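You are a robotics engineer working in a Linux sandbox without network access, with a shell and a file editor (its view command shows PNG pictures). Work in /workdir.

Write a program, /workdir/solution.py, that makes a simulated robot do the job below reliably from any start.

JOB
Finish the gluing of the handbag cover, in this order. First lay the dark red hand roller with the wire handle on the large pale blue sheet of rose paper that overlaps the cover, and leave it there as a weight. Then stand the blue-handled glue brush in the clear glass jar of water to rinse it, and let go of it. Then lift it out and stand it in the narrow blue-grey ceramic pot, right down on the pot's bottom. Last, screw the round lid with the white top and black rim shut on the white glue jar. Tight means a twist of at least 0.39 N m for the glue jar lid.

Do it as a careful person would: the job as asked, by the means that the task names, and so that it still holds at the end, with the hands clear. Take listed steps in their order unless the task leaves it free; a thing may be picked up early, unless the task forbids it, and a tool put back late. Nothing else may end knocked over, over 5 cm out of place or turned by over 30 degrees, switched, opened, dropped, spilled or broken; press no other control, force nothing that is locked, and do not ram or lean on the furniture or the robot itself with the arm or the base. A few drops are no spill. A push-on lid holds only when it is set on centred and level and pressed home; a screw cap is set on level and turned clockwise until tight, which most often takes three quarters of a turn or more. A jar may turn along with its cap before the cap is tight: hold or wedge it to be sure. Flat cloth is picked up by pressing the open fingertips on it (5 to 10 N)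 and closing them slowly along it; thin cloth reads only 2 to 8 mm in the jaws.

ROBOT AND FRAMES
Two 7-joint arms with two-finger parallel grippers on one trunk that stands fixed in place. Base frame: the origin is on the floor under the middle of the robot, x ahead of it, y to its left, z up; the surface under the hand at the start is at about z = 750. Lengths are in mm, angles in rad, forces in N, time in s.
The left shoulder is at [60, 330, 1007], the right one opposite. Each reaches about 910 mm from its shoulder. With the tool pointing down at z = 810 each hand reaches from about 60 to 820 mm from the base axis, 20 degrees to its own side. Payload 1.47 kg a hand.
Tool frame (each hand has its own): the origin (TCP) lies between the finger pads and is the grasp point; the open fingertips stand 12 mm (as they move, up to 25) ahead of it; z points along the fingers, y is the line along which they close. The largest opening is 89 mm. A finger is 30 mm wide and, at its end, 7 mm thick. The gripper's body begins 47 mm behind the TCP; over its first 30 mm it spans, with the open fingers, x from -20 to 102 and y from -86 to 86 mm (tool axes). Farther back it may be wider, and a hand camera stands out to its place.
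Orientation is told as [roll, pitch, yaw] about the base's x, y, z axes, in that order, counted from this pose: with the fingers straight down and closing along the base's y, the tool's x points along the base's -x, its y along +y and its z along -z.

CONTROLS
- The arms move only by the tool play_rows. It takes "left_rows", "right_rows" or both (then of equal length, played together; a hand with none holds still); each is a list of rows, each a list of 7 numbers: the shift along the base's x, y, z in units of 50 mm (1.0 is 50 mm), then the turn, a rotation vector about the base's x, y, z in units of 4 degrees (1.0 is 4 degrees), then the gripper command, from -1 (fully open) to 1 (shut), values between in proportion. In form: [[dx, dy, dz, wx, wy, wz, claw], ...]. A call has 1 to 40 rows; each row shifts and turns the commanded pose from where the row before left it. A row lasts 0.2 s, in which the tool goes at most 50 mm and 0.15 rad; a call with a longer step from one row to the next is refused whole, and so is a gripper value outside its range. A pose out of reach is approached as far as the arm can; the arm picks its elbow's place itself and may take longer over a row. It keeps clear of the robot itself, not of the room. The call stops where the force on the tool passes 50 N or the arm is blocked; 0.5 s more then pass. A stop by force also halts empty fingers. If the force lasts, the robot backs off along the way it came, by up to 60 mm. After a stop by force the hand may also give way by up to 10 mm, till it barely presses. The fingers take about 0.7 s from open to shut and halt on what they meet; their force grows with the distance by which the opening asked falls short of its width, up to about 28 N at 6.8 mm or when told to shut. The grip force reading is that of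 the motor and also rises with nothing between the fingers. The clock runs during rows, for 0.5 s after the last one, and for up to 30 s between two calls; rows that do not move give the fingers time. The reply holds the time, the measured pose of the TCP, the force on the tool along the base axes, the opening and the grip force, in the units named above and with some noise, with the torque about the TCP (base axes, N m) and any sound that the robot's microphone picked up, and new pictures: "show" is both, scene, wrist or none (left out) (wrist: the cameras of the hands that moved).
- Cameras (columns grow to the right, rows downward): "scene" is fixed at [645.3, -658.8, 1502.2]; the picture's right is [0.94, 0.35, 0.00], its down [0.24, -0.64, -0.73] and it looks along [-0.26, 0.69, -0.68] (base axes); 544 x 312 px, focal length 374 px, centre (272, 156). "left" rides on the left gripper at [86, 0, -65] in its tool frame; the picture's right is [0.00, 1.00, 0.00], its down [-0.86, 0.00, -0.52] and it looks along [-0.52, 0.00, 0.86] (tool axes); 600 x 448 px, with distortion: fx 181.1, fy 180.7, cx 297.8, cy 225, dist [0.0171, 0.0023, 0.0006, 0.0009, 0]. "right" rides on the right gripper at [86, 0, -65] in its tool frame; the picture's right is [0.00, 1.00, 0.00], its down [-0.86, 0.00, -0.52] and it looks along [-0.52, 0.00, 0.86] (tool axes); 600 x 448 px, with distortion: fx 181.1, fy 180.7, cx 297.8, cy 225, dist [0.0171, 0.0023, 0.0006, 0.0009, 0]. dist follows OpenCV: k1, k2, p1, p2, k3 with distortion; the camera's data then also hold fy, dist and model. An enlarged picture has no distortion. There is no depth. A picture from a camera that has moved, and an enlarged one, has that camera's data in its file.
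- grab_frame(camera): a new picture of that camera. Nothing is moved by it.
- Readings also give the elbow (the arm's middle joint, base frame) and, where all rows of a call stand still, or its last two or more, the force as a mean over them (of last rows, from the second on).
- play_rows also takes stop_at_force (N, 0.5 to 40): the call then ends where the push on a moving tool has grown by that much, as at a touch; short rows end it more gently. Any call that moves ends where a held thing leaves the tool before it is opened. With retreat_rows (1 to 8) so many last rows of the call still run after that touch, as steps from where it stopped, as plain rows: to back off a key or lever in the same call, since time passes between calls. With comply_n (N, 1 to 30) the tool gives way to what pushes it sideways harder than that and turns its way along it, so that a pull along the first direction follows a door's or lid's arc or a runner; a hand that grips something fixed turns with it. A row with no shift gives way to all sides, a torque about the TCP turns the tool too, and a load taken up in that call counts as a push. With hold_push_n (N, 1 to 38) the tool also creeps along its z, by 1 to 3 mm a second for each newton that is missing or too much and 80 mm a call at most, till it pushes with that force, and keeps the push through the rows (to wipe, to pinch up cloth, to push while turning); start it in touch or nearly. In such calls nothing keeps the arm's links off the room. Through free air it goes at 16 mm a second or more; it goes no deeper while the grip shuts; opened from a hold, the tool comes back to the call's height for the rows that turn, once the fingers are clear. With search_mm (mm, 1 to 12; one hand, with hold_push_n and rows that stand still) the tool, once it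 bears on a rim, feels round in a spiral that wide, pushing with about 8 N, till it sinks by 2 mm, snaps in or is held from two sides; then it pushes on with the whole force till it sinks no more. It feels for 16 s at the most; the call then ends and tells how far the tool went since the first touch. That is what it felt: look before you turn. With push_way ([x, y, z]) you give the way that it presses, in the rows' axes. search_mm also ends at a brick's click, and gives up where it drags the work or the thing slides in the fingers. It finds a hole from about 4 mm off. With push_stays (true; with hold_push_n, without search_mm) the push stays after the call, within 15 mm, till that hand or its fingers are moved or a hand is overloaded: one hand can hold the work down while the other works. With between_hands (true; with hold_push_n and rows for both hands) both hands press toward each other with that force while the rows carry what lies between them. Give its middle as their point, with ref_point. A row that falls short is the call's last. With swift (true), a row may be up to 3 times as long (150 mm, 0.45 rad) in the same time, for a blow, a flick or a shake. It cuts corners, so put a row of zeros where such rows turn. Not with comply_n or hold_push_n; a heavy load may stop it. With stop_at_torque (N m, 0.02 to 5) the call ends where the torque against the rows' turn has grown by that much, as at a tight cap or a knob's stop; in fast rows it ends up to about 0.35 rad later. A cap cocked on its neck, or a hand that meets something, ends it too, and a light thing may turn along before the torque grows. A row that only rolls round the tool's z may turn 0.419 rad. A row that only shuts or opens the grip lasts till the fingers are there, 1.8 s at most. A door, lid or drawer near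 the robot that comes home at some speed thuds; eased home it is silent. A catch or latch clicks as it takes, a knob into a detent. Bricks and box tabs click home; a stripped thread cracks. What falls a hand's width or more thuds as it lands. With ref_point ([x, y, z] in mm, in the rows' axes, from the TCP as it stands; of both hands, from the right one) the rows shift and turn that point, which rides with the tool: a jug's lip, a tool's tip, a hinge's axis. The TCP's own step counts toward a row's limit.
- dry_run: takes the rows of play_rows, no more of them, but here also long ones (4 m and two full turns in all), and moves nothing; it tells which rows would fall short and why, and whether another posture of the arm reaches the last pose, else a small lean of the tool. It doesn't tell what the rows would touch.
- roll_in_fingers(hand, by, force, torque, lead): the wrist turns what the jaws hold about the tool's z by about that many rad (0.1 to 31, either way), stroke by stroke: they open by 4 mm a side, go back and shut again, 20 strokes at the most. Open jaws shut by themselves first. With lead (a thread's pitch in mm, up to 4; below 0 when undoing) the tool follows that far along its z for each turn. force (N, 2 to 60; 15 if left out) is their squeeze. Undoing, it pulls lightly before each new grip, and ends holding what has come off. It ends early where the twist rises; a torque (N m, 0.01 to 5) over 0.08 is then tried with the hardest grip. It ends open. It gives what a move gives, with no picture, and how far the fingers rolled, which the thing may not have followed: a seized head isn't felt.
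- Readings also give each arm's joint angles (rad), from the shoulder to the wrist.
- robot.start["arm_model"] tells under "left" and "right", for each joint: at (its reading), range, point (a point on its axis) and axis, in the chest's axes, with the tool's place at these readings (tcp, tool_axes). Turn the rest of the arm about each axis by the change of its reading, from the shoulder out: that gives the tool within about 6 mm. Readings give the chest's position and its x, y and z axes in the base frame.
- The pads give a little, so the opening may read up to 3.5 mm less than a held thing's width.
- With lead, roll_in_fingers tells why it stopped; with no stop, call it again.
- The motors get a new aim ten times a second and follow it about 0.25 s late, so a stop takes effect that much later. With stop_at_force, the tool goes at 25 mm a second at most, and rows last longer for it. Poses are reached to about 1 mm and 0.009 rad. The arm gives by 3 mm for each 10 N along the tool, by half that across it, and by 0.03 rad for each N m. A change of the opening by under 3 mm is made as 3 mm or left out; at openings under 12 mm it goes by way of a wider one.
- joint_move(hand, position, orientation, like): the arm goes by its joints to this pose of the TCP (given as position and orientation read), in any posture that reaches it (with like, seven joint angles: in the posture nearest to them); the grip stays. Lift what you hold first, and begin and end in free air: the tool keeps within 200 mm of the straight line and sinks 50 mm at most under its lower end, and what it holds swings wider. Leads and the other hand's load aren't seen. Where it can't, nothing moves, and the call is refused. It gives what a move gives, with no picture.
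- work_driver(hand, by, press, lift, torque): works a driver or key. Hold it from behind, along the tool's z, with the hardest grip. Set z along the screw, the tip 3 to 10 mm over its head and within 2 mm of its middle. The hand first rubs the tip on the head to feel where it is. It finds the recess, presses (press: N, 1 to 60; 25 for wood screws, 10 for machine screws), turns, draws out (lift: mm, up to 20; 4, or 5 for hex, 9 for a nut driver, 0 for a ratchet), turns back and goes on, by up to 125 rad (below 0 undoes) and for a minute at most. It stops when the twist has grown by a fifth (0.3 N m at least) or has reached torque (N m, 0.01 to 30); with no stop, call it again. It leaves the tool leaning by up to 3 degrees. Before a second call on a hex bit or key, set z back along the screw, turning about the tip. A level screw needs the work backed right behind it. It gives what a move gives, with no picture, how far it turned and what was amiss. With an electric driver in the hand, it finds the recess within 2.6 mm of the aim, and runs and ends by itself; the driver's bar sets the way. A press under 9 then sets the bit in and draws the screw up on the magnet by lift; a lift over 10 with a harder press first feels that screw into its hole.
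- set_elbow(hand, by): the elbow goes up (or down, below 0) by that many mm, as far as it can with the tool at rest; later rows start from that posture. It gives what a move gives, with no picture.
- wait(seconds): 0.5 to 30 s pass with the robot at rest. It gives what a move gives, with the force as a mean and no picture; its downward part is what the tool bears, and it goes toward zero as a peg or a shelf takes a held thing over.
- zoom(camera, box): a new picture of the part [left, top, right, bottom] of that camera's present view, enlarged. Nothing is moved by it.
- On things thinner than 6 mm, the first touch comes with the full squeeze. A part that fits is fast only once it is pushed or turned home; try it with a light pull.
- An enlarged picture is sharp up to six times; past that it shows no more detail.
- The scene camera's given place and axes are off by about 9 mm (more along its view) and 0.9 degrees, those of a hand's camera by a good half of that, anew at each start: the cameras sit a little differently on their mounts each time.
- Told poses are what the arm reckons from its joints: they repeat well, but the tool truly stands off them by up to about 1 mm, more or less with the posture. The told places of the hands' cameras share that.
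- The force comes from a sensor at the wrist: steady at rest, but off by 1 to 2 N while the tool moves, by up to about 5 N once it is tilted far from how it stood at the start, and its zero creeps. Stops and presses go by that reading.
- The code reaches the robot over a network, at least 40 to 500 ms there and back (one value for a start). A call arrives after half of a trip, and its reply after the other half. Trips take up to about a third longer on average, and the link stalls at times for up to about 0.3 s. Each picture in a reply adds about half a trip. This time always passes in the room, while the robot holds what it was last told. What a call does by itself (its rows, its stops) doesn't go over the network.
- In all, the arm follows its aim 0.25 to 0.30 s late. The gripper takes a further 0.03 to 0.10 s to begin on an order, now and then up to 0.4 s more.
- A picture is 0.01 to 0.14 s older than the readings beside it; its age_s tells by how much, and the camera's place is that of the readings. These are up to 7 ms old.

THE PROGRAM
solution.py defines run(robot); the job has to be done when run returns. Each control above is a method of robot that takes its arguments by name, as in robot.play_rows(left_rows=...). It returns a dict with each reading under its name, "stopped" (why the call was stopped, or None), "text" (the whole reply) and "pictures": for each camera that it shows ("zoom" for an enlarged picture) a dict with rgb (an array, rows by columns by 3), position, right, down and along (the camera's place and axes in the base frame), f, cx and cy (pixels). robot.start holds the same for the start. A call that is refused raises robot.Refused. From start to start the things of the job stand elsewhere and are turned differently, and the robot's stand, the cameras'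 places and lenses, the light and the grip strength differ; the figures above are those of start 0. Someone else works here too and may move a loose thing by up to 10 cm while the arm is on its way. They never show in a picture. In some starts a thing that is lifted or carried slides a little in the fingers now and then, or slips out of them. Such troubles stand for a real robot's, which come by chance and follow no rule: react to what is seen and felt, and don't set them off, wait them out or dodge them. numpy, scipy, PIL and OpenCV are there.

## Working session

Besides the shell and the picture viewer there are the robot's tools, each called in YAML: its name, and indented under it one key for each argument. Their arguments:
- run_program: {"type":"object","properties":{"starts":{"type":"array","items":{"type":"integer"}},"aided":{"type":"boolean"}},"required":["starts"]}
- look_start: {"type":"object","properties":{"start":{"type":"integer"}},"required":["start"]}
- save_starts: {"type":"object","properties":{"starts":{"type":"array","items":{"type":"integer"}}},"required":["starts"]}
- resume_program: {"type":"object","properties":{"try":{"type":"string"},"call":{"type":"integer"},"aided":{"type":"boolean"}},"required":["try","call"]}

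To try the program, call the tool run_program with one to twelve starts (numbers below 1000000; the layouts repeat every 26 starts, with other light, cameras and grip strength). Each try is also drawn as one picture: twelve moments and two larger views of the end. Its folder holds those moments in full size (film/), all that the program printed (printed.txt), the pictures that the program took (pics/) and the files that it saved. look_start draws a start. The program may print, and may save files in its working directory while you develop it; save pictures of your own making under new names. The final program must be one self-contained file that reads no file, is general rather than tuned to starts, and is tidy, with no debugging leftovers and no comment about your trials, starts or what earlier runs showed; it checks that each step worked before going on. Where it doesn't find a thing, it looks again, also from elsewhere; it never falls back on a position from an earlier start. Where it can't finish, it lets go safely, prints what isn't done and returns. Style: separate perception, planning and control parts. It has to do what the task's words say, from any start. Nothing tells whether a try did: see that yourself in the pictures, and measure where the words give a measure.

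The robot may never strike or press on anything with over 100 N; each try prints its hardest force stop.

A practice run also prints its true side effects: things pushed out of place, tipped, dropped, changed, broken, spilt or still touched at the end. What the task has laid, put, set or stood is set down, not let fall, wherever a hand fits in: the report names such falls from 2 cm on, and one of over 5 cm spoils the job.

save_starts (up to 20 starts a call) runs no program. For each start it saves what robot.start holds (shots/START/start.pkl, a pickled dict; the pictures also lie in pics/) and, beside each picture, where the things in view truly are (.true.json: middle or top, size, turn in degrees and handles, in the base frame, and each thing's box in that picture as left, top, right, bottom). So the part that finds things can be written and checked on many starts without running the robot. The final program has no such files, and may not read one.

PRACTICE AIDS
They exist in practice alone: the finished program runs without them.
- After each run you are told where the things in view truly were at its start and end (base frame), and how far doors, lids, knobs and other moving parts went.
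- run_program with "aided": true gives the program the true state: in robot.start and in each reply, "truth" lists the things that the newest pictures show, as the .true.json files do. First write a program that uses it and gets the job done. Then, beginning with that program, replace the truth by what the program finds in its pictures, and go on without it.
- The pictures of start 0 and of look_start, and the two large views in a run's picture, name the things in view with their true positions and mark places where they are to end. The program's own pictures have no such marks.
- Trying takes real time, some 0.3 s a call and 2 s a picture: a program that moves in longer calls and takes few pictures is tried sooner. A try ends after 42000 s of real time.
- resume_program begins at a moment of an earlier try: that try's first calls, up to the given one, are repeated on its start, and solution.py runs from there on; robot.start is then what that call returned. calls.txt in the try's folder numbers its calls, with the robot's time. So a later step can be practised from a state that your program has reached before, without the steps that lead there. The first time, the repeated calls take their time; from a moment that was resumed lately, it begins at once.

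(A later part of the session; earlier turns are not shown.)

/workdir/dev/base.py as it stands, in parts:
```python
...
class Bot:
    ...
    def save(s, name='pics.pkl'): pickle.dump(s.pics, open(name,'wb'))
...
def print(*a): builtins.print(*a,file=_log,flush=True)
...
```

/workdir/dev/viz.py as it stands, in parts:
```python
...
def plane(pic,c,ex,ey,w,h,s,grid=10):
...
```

```bash
cd /workdir; ls; ls src dev runs; cat src/00_head.py src/10_geometry.py
```

```text
dev
pics
runs
shots
solution.py
src
start0
tab.py
v
dev:
base.py
c1.py
e1.py
e2.py
e3.py
e4.py
e5.py
hh.py
mont.py
show.sh
t_kin.py
viz.py

runs:
002_start0
003_start0
004_start0
005_start0
006_start0
007_start1
008_start0
008_start10
008_start11
008_start12
008_start2
008_start3
008_start4
008_start5
008_start6
008_start7
008_start8
008_start9

src:
00_head.py
10_geometry.py
30_kinematics.py
40_control.py
"""Finish the gluing of the handbag cover.

The roller is laid on the rose paper, the brush is rinsed in the glass and stood
in the pot, and the lid is screwed onto the glue jar while the other hand holds it.

Parts: shapes and geometry, perception, planning, control, and the job itself.
Lengths are in mm, angles in rad, forces in N, torques in N m; poses are 4 x 4
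matrices in the base frame.
"""
import itertools
import math
from collections import namedtuple
from functools import cached_property

import cv2
import numpy as np
from scipy import ndimage, optimize
from scipy.spatial.transform import Rotation

deg = math.radians


class Setback(Exception):
    """A step did not go as planned; it can be tried again after a new look."""


# =============================================================================
# Shapes and geometry
# =============================================================================

TABLE = 750.0
UP = np.array([0.0, 0.0, 1.0])
SIDES = {"left": 1.0, "right": -1.0}
FINGERS_DOWN = np.diag([-1.0, 1.0, -1.0])
OPEN = 89.0

Vessel = namedtuple("Vessel", "radius body height rim mouth")
VESSELS = {
    "glass": Vessel(radius=35.0, body=95.0, height=95.0, rim=35.0, mouth=32.5),
    "pot": Vessel(radius=26.0, body=85.0, height=85.0, rim=26.0, mouth=22.0),
    "jar": Vessel(radius=33.0, body=55.0, height=74.0, rim=27.3, mouth=25.0),
}
VESSEL_FLOOR = 5.0
LID_RADIUS, LID_TOP_RADIUS, LID_HEIGHT = 31.0, 27.8, 12.5
PAPER_SIZE = (210.0, 148.0)
ROLLER_RADIUS, ROLLER_WIDTH, ROLLER_HANDLE = 11.0, 59.0, 106.0
BRUSH_LENGTH, BRUSH_HANDLE, BRUSH_FERRULE = 175.0, 127.0, 24.0
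BRUSH_PROFILE = ([0.0, 50.0, 100.0, 127.0], [3.0, 5.3, 7.0, 5.5])  # from the handle's end: radius

# A brush is told by the end of its handle and the direction from there to the bristles.
Brush = namedtuple("Brush", "end way")


def unit(v):
    v = np.asarray(v, float)
    return v / np.linalg.norm(v, axis=-1, keepdims=True)


def distance(a, b):
    return float(np.linalg.norm(np.asarray(a) - b))


def wrap(angle):
    return (angle + math.pi) % (2 * math.pi) - math.pi


def heading(azimuth):
    """Level unit vector(s) at the given azimuth(s)."""
    return np.stack([np.cos(azimuth), np.sin(azimuth), np.zeros_like(azimuth)], -1)


def azimuth_of(v):
    return math.atan2(v[1], v[0])


def raised(xy, height=0.0):
    """The point(s) that high over the table."""
    xy = np.asarray(xy, float)[..., :2]
    return np.concatenate([xy, np.full(xy.shape[:-1] + (1,), TABLE + height)], -1)


def turn(vector):
    return Rotation.from_rotvec(np.asarray(vector, float)).as_matrix()


def turn_vector(matrix):
    return Rotation.from_matrix(matrix).as_rotvec()


def turn_between(a, b):
    """Rotation vector of the shortest turn from direction a to direction b."""
    axis = np.cross(a, b)
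    sine = np.linalg.norm(axis)
    return axis * (math.atan2(sine, np.dot(a, b)) / max(sine, 1e-9))


def make_pose(rotation, point, local=(0.0, 0.0, 0.0)):
    """The pose with this rotation whose point `local` lies at `point`."""
    pose = np.eye(4)
    pose[:3, :3] = rotation
    pose[:3, 3] = np.asarray(point, float) - rotation @ np.asarray(local, float)
    return pose


def shifted(pose, by):
    return make_pose(pose[:3, :3], pose[:3, 3] + by)


def turned(pose, vector, point):
    """The pose after a turn about an axis through `point`."""
    return make_pose(turn(vector), point, point) @ pose


def to_base(pose, points):
    return np.asarray(points, float) @ pose[:3, :3].T + pose[:3, 3]


def to_local(pose, points):
    return (np.asarray(points, float) - pose[:3, 3]) @ pose[:3, :3]


def leaning(azimuth, lean, camera_below=True):
    """Tool axes with the fingers `lean` off straight down, toward `azimuth`, closing level."""
    roll = 0.0 if camera_below else math.pi
    return turn(UP * azimuth) @ turn([0.0, -lean, 0.0]) @ turn(UP * roll) @ FINGERS_DOWN


def interpolate(start, goal, step, step_turn):
    """Poses on the straight way from start (left out) to goal."""
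    shift = goal[:3, 3] - start[:3, 3]
    vector = turn_vector(goal[:3, :3] @ start[:3, :3].T)
    count = max(1, math.ceil(max(np.linalg.norm(shift) / step, np.linalg.norm(vector) / step_turn)))
    return [make_pose(turn(vector * k) @ start[:3, :3], start[:3, 3] + shift * k)
            for k in np.arange(1, count + 1) / count]


def densify(path, step, step_turn):
    """The path with poses put in between, its first pose left out."""
    return [pose for a, b in zip(path, path[1:]) for pose in interpolate(a, b, step, step_turn)]


def fingertip(gap):
    """How far the fingertips stand ahead of the TCP; the fingers swing on 55 mm links."""
    return math.sqrt(55.0 ** 2 - (gap / 2 - 8.9) ** 2) - 30.0


def hand_boxes(gap):
    """The hand as boxes in the tool frame: array of (low corner, high corner)."""
    y, z = gap / 2, fingertip(gap)
    finger = [
        [(-15.5, y, z - 42), (15.5, y + 7, z)],
        [(-11, y + 7, z - 42), (11, y + 14, z - 10)],
        [(-15, y + 2, z - 58), (15, y + 27, z - 42)],
        [(-15, y - 8, z - 72), (15, y + 40, z - 58)],
        [(-8, 30, -90), (8, y + 51, z - 68)],
    ]
    mirrored = [[(a[0], -b[1], a[2]), (b[0], -a[1], b[2])] for a, b in finger]
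    body = [
        [(-27, -52, -80), (27, 52, -47)],
        [(-37, -52, -150), (37, 52, -80)],
        [(-40, -53, -250), (40, 53, -150)],
        [(-58, -16, -122), (-30, 16, -82)],
        [(30, -6, -128), (80, 6, -88)],
        [(73, -14, -101), (109, 14, -67)],
    ]
    return np.array(finger + mirrored + body, float)


def box_corners(boxes):
    """The eight corners of each box."""
    choice = np.array(list(itertools.product((0, 1), repeat=3)))
    return boxes[:, choice, np.arange(3)]


def brush_points(brush, along):
    return brush.end + np.multiply.outer(along, brush.way)


def brush_tip(brush):
    return brush_points(brush, BRUSH_LENGTH)


def brush_to_base(pose, brush):
    return Brush(to_base(pose, brush.end), pose[:3, :3] @ brush.way)


def brush_to_local(pose, brush):
    return brush_to_base(np.linalg.inv(pose), brush)
```

```bash
cd /workdir; cat src/30_kinematics.py src/40_control.py dev/c1.py dev/viz.py
```

```text
# =============================================================================
# Planning
# =============================================================================

class Chain:
    """Kinematics of one arm, from the model that the robot tells."""

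    RELAXED = np.array([0.6, 0.0, -0.4, 2.0, 0.0, 1.2, 0.0])

    def __init__(self, start, side):
        model = start["arm_model"][side]
        chest = make_pose(np.array(start["chest axes"]).T, start["chest position"])
        self.zero = np.array(model["at"])
        self.low, self.high = np.array(model["range"]).T
        self.points = to_base(chest, model["point"])
        self.axes = unit(np.array(model["axis"]) @ chest[:3, :3].T)
        self.tool = chest @ make_pose(turn(turn_vector(np.array(model["tool_axes"]).T)), model["tcp"])
        self.shoulder = self.points[0]
        self._cross = np.cross(np.eye(3)[None], self.axes[:, None])

    def forward(self, joints):
        """For rows of joint angles: the tool's poses, and the joints' points and axes."""
        angle = (np.atleast_2d(joints) - self.zero)[..., None, None]
        spin = np.eye(3) + np.sin(angle) * self._cross + (1 - np.cos(angle)) * (self._cross @ self._cross)
        links = np.zeros(spin.shape[:2] + (4, 4))
        links[..., :3, :3] = spin
        links[..., :3, 3] = self.points - np.einsum("njab,jb->nja", spin, self.points)
        links[..., 3, 3] = 1.0
        for j in range(1, 7):
            links[:, j] = links[:, j - 1] @ links[:, j]
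        points = np.einsum("njab,jb->nja", links[..., :3, :3], self.points) + links[..., :3, 3]
        axes = np.einsum("njab,jb->nja", links[..., :3, :3], self.axes)
        return links[:, -1] @ self.tool, points, axes

    def solve(self, pose, seeds, rounds):
        """Damped least squares from each seed: the joint angles, and which of them got there."""
        joints = np.array(np.atleast_2d(seeds), float)
        for left in range(rounds, -1, -1):
            tool, points, axes = self.forward(joints)
            error = np.hstack([(pose[:3, 3] - tool[:, :3, 3]) / 300.0,
                               turn_vector(pose[:3, :3] @ tool[:, :3, :3].transpose(0, 2, 1))])
            miss = np.linalg.norm(error, axis=1)
            if left == 0 or miss.max() < 1e-3:
                return joints, miss < 4e-3
            jacobian = np.concatenate([np.cross(axes, tool[:, None, :3, 3] - points) / 300.0, axes], 2)
            normal = jacobian.transpose(0, 2, 1) @ jacobian + 1e-3 * np.eye(6)
            step = (jacobian @ np.linalg.solve(normal, error[..., None]))[..., 0]
            joints += step / np.maximum(1.0, np.abs(step).max(1, keepdims=True) / 0.4)

    def margin(self, joints):
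        """How far the posture is from the nearest joint stop."""
        return np.minimum(joints - self.low, self.high - joints).min(-1)

    def strain(self, joints):
        """Grows as a posture gets odd, stretched, or near a joint stop or the wrist's dead point."""
        q = np.atleast_2d(joints)
        odd = ((q - self.RELAXED) ** 2) @ np.array([0.08, 0.1, 0.12, 0.0, 0.1, 0.05, 0.0])
        return (odd + 4 * np.maximum(0, 0.35 - self.margin(q)) + 3 * np.maximum(0, 0.9 - q[:, 3])
                + 2 * np.maximum(0, 0.3 - np.abs(q[:, 5])))

    def postures(self, pose):
        """Different elbow-up postures that reach the pose, the most relaxed first."""
        seeds = np.array([[0.0, 0.0, swing, 2.0, roll, bend, 0.0] for swing in (0.3, -0.4, -1.1)
                          for roll, bend in ((0.0, 1.2), (1.3, 1.0), (-1.3, 1.0), (0.0, -0.6))])
        wrist = to_base(pose, [0.0, 0.0, -247.0]) - self.shoulder
        seeds[:, 0] = self.axes[0, 2] * azimuth_of(wrist) - seeds[:, 2]
        tool, _, axes = self.forward(seeds)
        seeds[:, 6] = np.einsum("na,na->n", turn_vector(pose[:3, :3] @ tool[:, :3, :3].transpose(0, 2, 1)), axes[:, 6])
        joints, reached = self.solve(pose, seeds, 25)
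        joints[:, ::2] = wrap(joints[:, ::2])
        elbow = self.forward(joints)[1][:, 3]
        joints = joints[reached & (self.margin(joints) > 0.08) & (elbow[:, 2] > self.shoulder[2] + 60)]
        distinct = []
        for q in joints[np.argsort(self.strain(joints))] if len(joints) else []:
            if all(np.abs(q - other).max() > 0.35 for other in distinct):
                distinct.append(q)
        return distinct

    def track(self, joints, poses):
        """The postures along a dense path, or None where the arm cannot follow it smoothly."""
        result = []
        for pose in poses:
            (following,), (reached,) = self.solve(pose, joints, 8)
            if not reached or self.margin(following) < 0.05 or np.abs(following - joints).max() > 0.7:
                return None
            joints = following
            result.append(joints)
        return np.array(result)

    def balls(self, joints):
        """The arm from its foot to the wrist as a string of balls: centres and radii."""
        (tool,), (points,), _ = self.forward(joints)
        foot = self.shoulder - UP * 260
        flange = to_base(tool, [0.0, 0.0, -247.0])
        knots = [foot, self.shoulder, points[3], points[5], flange, tool[:3, 3] - 170 * tool[:3, 2]]
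        links = zip(knots, knots[1:], (5, 6, 8, 3, 3), (62.0, 68.0, 62.0, 52.0, 45.0))
        return np.vstack([np.c_[np.linspace(a, b, count), np.full(count, radius)] for a, b, count, radius in links])


# =============================================================================
# Control
# =============================================================================

class Link:
    """The robot, and the newest readings that it gave."""

    def __init__(self, robot):
        self.robot = robot
        self.readings = robot.start

    def call(self, name, **arguments):
        plain = {key: np.asarray(value).tolist() for key, value in arguments.items()}
        reply = getattr(self.robot, name)(**plain)
        if name not in ("dry_run", "grab_frame", "zoom"):
            self.readings = reply
        return reply


class Hand:
    """One arm with its gripper and its camera."""

    BRISK, STEADY, SLOW, CREEP = (40.0, 0.14), (24.0, 0.10), (8.0, 0.05), (2.5, 0.02)  # per row

    def __init__(self, link, side):
        self.link, self.side = link, side
        self.chain = Chain(link.robot.start, side)
        self.opening = min(self.gap + 0.3, OPEN)

    def _reading(self, name):
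        return np.array(self.link.readings[f"{self.side}_{name}"])

    @property
    def pose(self):
        rotation = Rotation.from_euler("xyz", self._reading("orientation")).as_matrix() @ FINGERS_DOWN
        return make_pose(rotation, self._reading("position"))

    @property
    def joints(self):
        return self._reading("joint angles")

    @property
    def gap(self):
        return float(self._reading("finger_gap"))

    @property
    def force(self):
        return self._reading("contact_force")

    def twist_about(self, point):
        """The torque on the tool about the upright through `point`."""
        lever = (self.pose[:3, 3] - point) / 1000.0
        return float((self._reading("wrist_torque") + np.cross(lever, self.force))[2])

    def _row(self, shift=(0.0, 0.0, 0.0), vector=(0.0, 0.0, 0.0)):
        return [*np.divide(shift, 50.0), *np.divide(vector, deg(4)), 1.0 - 2.0 * self.opening / OPEN]

    def _rows(self, poses):
        return [self._row(b[:3, 3] - a[:3, 3], turn_vector(b[:3, :3] @ a[:3, :3].T))
                for a, b in zip([self.pose, *poses], poses)]

    def _play(self, rows, **options):
        """Play the rows; the reason why they were stopped, or None."""
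        for first in range(0, len(rows), 40):
            reply = self.link.call("play_rows", **{f"{self.side}_rows": rows[first:first + 40]}, **options)
            if reply["stopped"]:
                return reply["stopped"]
        return None

    def follow(self, path, pace=BRISK, **options):
        return self._play(self._rows(densify([self.pose, *path], *pace)), **options)

    def jump(self, pose, joints):
        """Go to the pose by the joints, into the given posture; whether the robot agreed and got there."""
        angles = Rotation.from_matrix(pose[:3, :3] @ FINGERS_DOWN).as_euler("xyz")
        try:
            self.link.call("joint_move", hand=self.side, position=pose[:3, 3], orientation=angles, like=joints)
        except self.link.robot.Refused:
            return False
        return distance(self.pose[:3, 3], pose[:3, 3]) < 10.0

    def set_opening(self, opening):
        self.opening = opening
        self._play([self._row()] * 3)

    def picture(self):
        return self.link.call("grab_frame", camera=self.side)["pictures"][self.side]

    def enlargement(self, box):
        return self.link.call("zoom", camera=self.side, box=np.round(box).astype(int))["pictures"]["zoom"]


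import pickle
def run(robot):
    link=Link(robot); H={s:Hand(link,s) for s in SIDES}; out=[]; log=open('log.txt','w')
    def go(h,pose):
        for q in h.chain.postures(pose)[:3]:
            ok=h.jump(pose,q); print(h.side,ok,np.round(q,2),np.round(h.joints,2),link.readings['t'],file=log,flush=True)
            if ok: return
    def park(h):
        s=SIDES[h.side]; go(h,make_pose(leaning(-s*deg(55),deg(20)),[270,s*520,1120]))
    def shot(h,tag):
        r=link.call('grab_frame',camera=h.side)
        out.append(dict(tag=tag,side=h.side,pic=r['pictures'][h.side],pose=h.pose,gap=h.gap,joints={s:H[s].joints for s in H},truth=r.get('truth')))
    for h in H.values(): park(h)
    for h in H.values():
        s=SIDES[h.side]
        for az,lean,back in ((-0,0,170),(115,-18,90),(225,8,200)):
            az=s*deg(az); cam=np.array([470,s*170,1130])-heading(az)*back
            go(h,make_pose(leaning(az,deg(lean)),cam,[86,0,-65])); shot(h,'survey')
        park(h)
    shot(H['left'],'park'); shot(H['right'],'park')
    r=robot.dry_run(left_rows=[[2,0,0,0,0,0,-1],[20,0,0,0,0,0,-1]]); print(r,file=log)
    r=robot.dry_run(left_rows=[[2,0,0,0,0,0,-1]]); print(r,file=log)
    pickle.dump(out,open('shots.pkl','wb'))
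import numpy as np, cv2, pickle
def projN(pic,P):
    d=P-np.asarray(pic['position']); z=d@pic['along']; x=d@pic['right']/z; y=d@pic['down']/z
    k=pic.get('dist',[0]*5); r2=x*x+y*y; g=1+k[0]*r2+k[1]*r2*r2
    return (pic['cx']+pic['f']*x*g).astype(np.float32),(pic['cy']+pic.get('fy',pic['f'])*y*g).astype(np.float32)
def plane(pic,c,ex,ey,w,h,s,grid=10):
    u,v=np.meshgrid((np.arange(int(w*s))-w*s/2)/s,(np.arange(int(h*s))-h*s/2)/s)
    P=np.asarray(c,float)+u[...,None]*np.asarray(ex,float)+v[...,None]*np.asarray(ey,float)
    im=cv2.remap(pic['rgb'],*projN(pic,P),cv2.INTER_CUBIC)
    if grid:
        o=im.copy()
        for k in range(-30,31):
            x=int(w*s/2+k*grid*s); y=int(h*s/2+k*grid*s); col=(255,0,0) if k==0 else (0,255,255) if k%5==0 else (255,255,255)
            cv2.line(o,(x,0),(x,9999),col); cv2.line(o,(0,y),(9999,y),col)
        im=cv2.addWeighted(im,0.7,o,0.3,0)
    return im
def save(name,ims,cols=3):
    W=max(i.shape[1] for i in ims);H=max(i.shape[0] for i in ims)
    m=np.zeros((H*((len(ims)+cols-1)//cols),W*min(cols,len(ims)),3),np.uint8)
    for j,i in enumerate(ims):
        if i.ndim==2: i=np.dstack([i]*3)
        m[(j//cols)*H:(j//cols)*H+i.shape[0],(j%cols)*W:(j%cols)*W+i.shape[1]]=i
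    cv2.imwrite('/workdir/v/'+name+'.png',m[...,::-1])
```

```bash
cd /workdir; cat > dev/data.py <<'EOF'
import pickle,glob,numpy as np
def survey(k):
    d='runs/007_start1' if k==1 else f'runs/008_start{k}'
    return pickle.load(open(f'/workdir/{d}/shots.pkl','rb'))
EOF
python3 - <<'EOF'
import sys; sys.path.insert(0,'dev')
from data import *; from viz import *
s=survey(4)
print([ (x['tag'],x['side']) for x in s])
print({k:v for k,v in s[0]['pic'].items() if k!='rgb'})
import json
for t in s[0]['truth']: print(t)
save('a',[x['pic']['rgb'] for x in s[:6]],3)
EOF
```

```text
[('survey', 'left'), ('survey', 'left'), ('survey', 'left'), ('survey', 'right'), ('survey', 'right'), ('survey', 'right'), ('park', 'left'), ('park', 'right')]
{'position': array([ 299.6,  170.9, 1129.5]), 'right': array([1.0e-04, 1.0e+00, 1.9e-03]), 'down': array([ 0.8572, -0.0011,  0.5149]), 'along': array([ 0.5149,  0.0016, -0.8572]), 'f': 181.1, 'cx': 297.8, 'cy': 225.0, 'fy': 180.7, 'dist': array([0.0171, 0.0023, 0.0006, 0.0009, 0.    ]), 'model': 'radial', 'age_s': 0.086}
{'name': 'brayer', 'centre': [597.0, 10.0, 753.0], 'size': [92.0, 108.0, 11.0], 'yaw': -78.0, 'tilt': 5, 'foot_top_z': [743.0, 764.0]}
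{'name': 'rose paper', 'centre': [618.0, 247.0, 751.0], 'corners': [[734.0, 192.0, 750.0], [709.0, 338.0, 751.0], [502.0, 303.0, 750.0], [527.0, 157.0, 750.0]], 'top_z': 751.0, 'own_corners': [[502.0, 303.0, 750.0], [527.0, 157.0, 750.0], [734.0, 192.0, 750.0], [709.0, 338.0, 751.0]], 'lies_open': 1.0}
{'name': 'glue brush', 'centre': [320.0, 3.0, 757.0], 'size': [20.0, 14.0, 175.0], 'yaw': 0.0, 'tilt': 87, 'foot_top_z': [746.0, 769.0]}
{'name': 'rinse jar', 'top': [380.0, 205.0, 755.0], 'size': [48.0, 48.0], 'yaw': -51.0}
{'name': 'brush pot', 'top': [445.0, -350.0, 755.0], 'size': [36.0, 36.0], 'yaw': -29.0}
{'name': 'glue jar', 'centre': [313.0, -166.0, 787.0], 'size': [66.0, 66.0, 74.0], 'yaw': -110.0, 'tilt': 0, 'foot_top_z': [750.0, 824.0]}
{'name': 'rinsing jar', 'centre': [380.0, 205.0, 797.0], 'size': [70.0, 70.0, 95.0], 'yaw': -51.0, 'tilt': 0, 'foot_top_z': [750.0, 845.0]}
{'name': 'brush pot', 'centre': [445.0, -350.0, 792.0], 'size': [52.0, 52.0, 85.0], 'yaw': -29.0, 'tilt': 0, 'foot_top_z': [750.0, 835.0]}
{'name': 'handbag cover', 'centre': [641.0, 275.0, 750.0], 'size': [102.0, 153.0, 1.0], 'yaw': -80.0, 'tilt': 0, 'foot_top_z': [750.0, 751.0]}
{'name': 'brayer roller', 'centre': [647.0, 21.0, 761.0], 'moves': 'turns', 'axis': [0.22, -0.98, 0.0], 'pivot': [647.0, 21.0, 761.0], 'now': 0.0, 'shut_open': [0.0, 360.0]}
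{'name': 'handbag cover spine', 'centre': [630.0, 338.0, 751.0], 'moves': 'turns', 'axis': [-0.98, -0.17, 0.0], 'pivot': [632.0, 325.0, 750.0], 'now': -0.4, 'shut_open': [90.0, 0.0]}
{'name': 'handbag cover back panel', 'centre': [619.0, 397.0, 757.0], 'moves': 'turns', 'axis': [-0.98, -0.17, 0.0], 'pivot': [627.0, 351.0, 750.0], 'now': -7.8, 'shut_open': [90.0, 0.0]}
```

View /workdir/v/a.png

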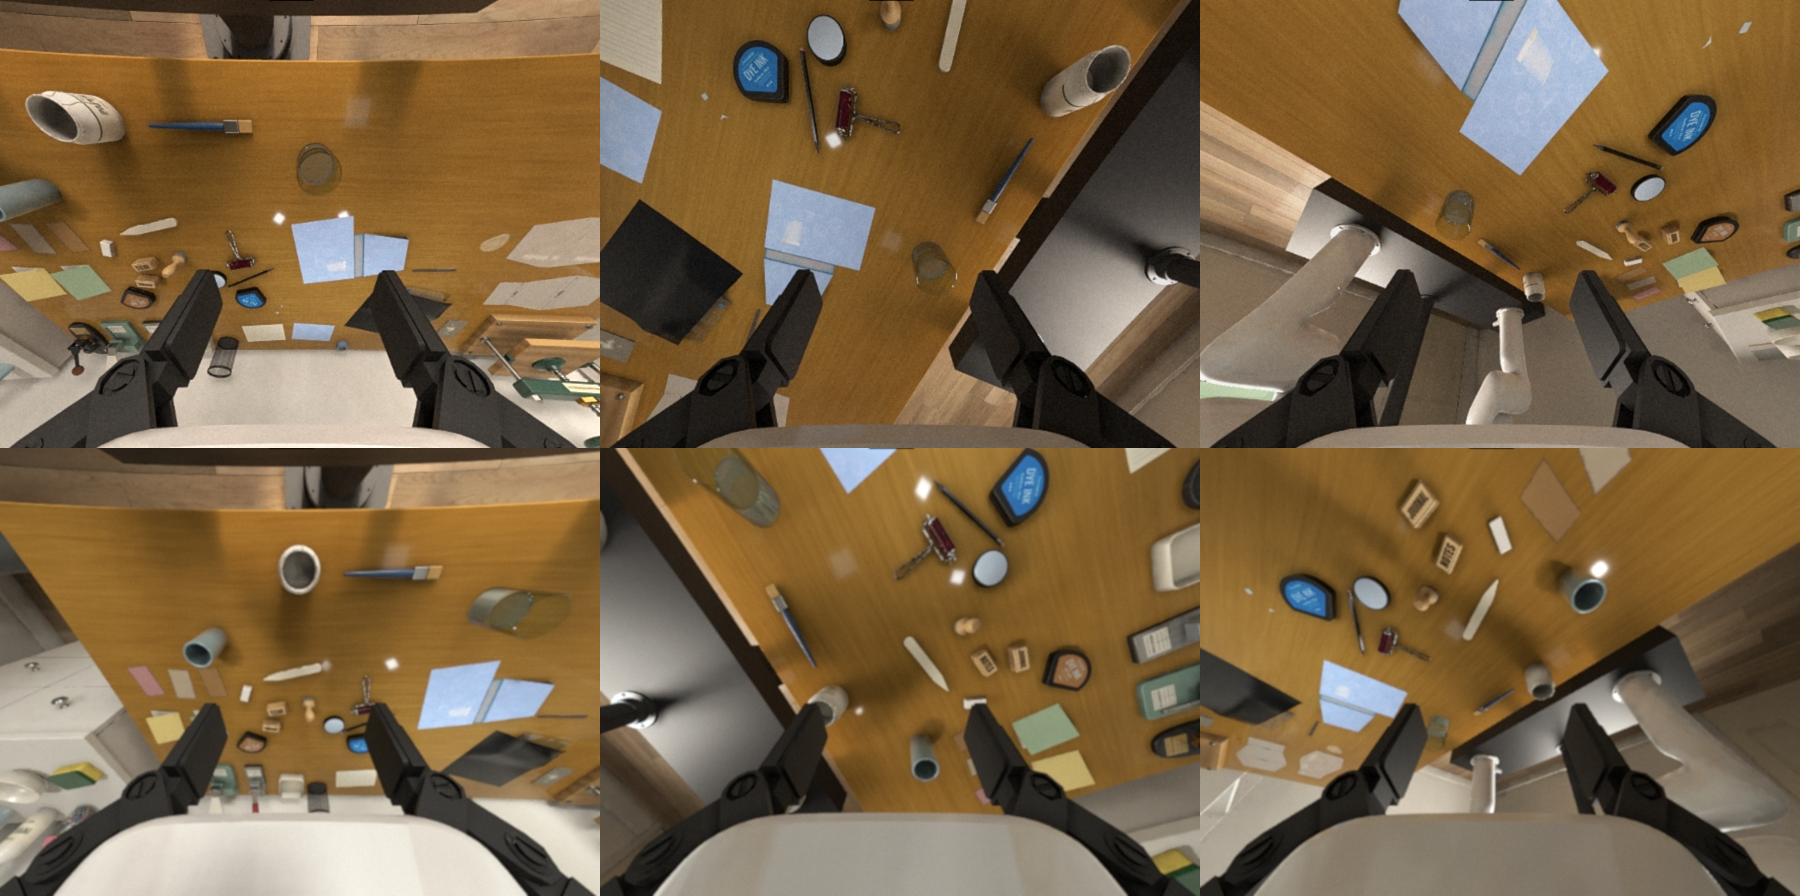

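```bash
cd /workdir; python3 - <<'EOF'
import sys; sys.path.insert(0,'dev')
from data import *; from viz import *
s=survey(4)
save('a',[plane(x['pic'],[520,0,750],[0,-1,0],[-1,0,0],1000,720,0.6,grid=0) for x in s[:6]],3)
ims=[]
for k in range(13):
    s=survey(k); ims.append(cv2.resize(s[0]['pic']['rgb'],None,fx=0.5,fy=0.5,interpolation=cv2.INTER_AREA)); ims.append(cv2.resize(s[3]['pic']['rgb'],None,fx=0.5,fy=0.5,interpolation=cv2.INTER_AREA))
save('b',ims,6)
EOF
```

```text
(no output)
```

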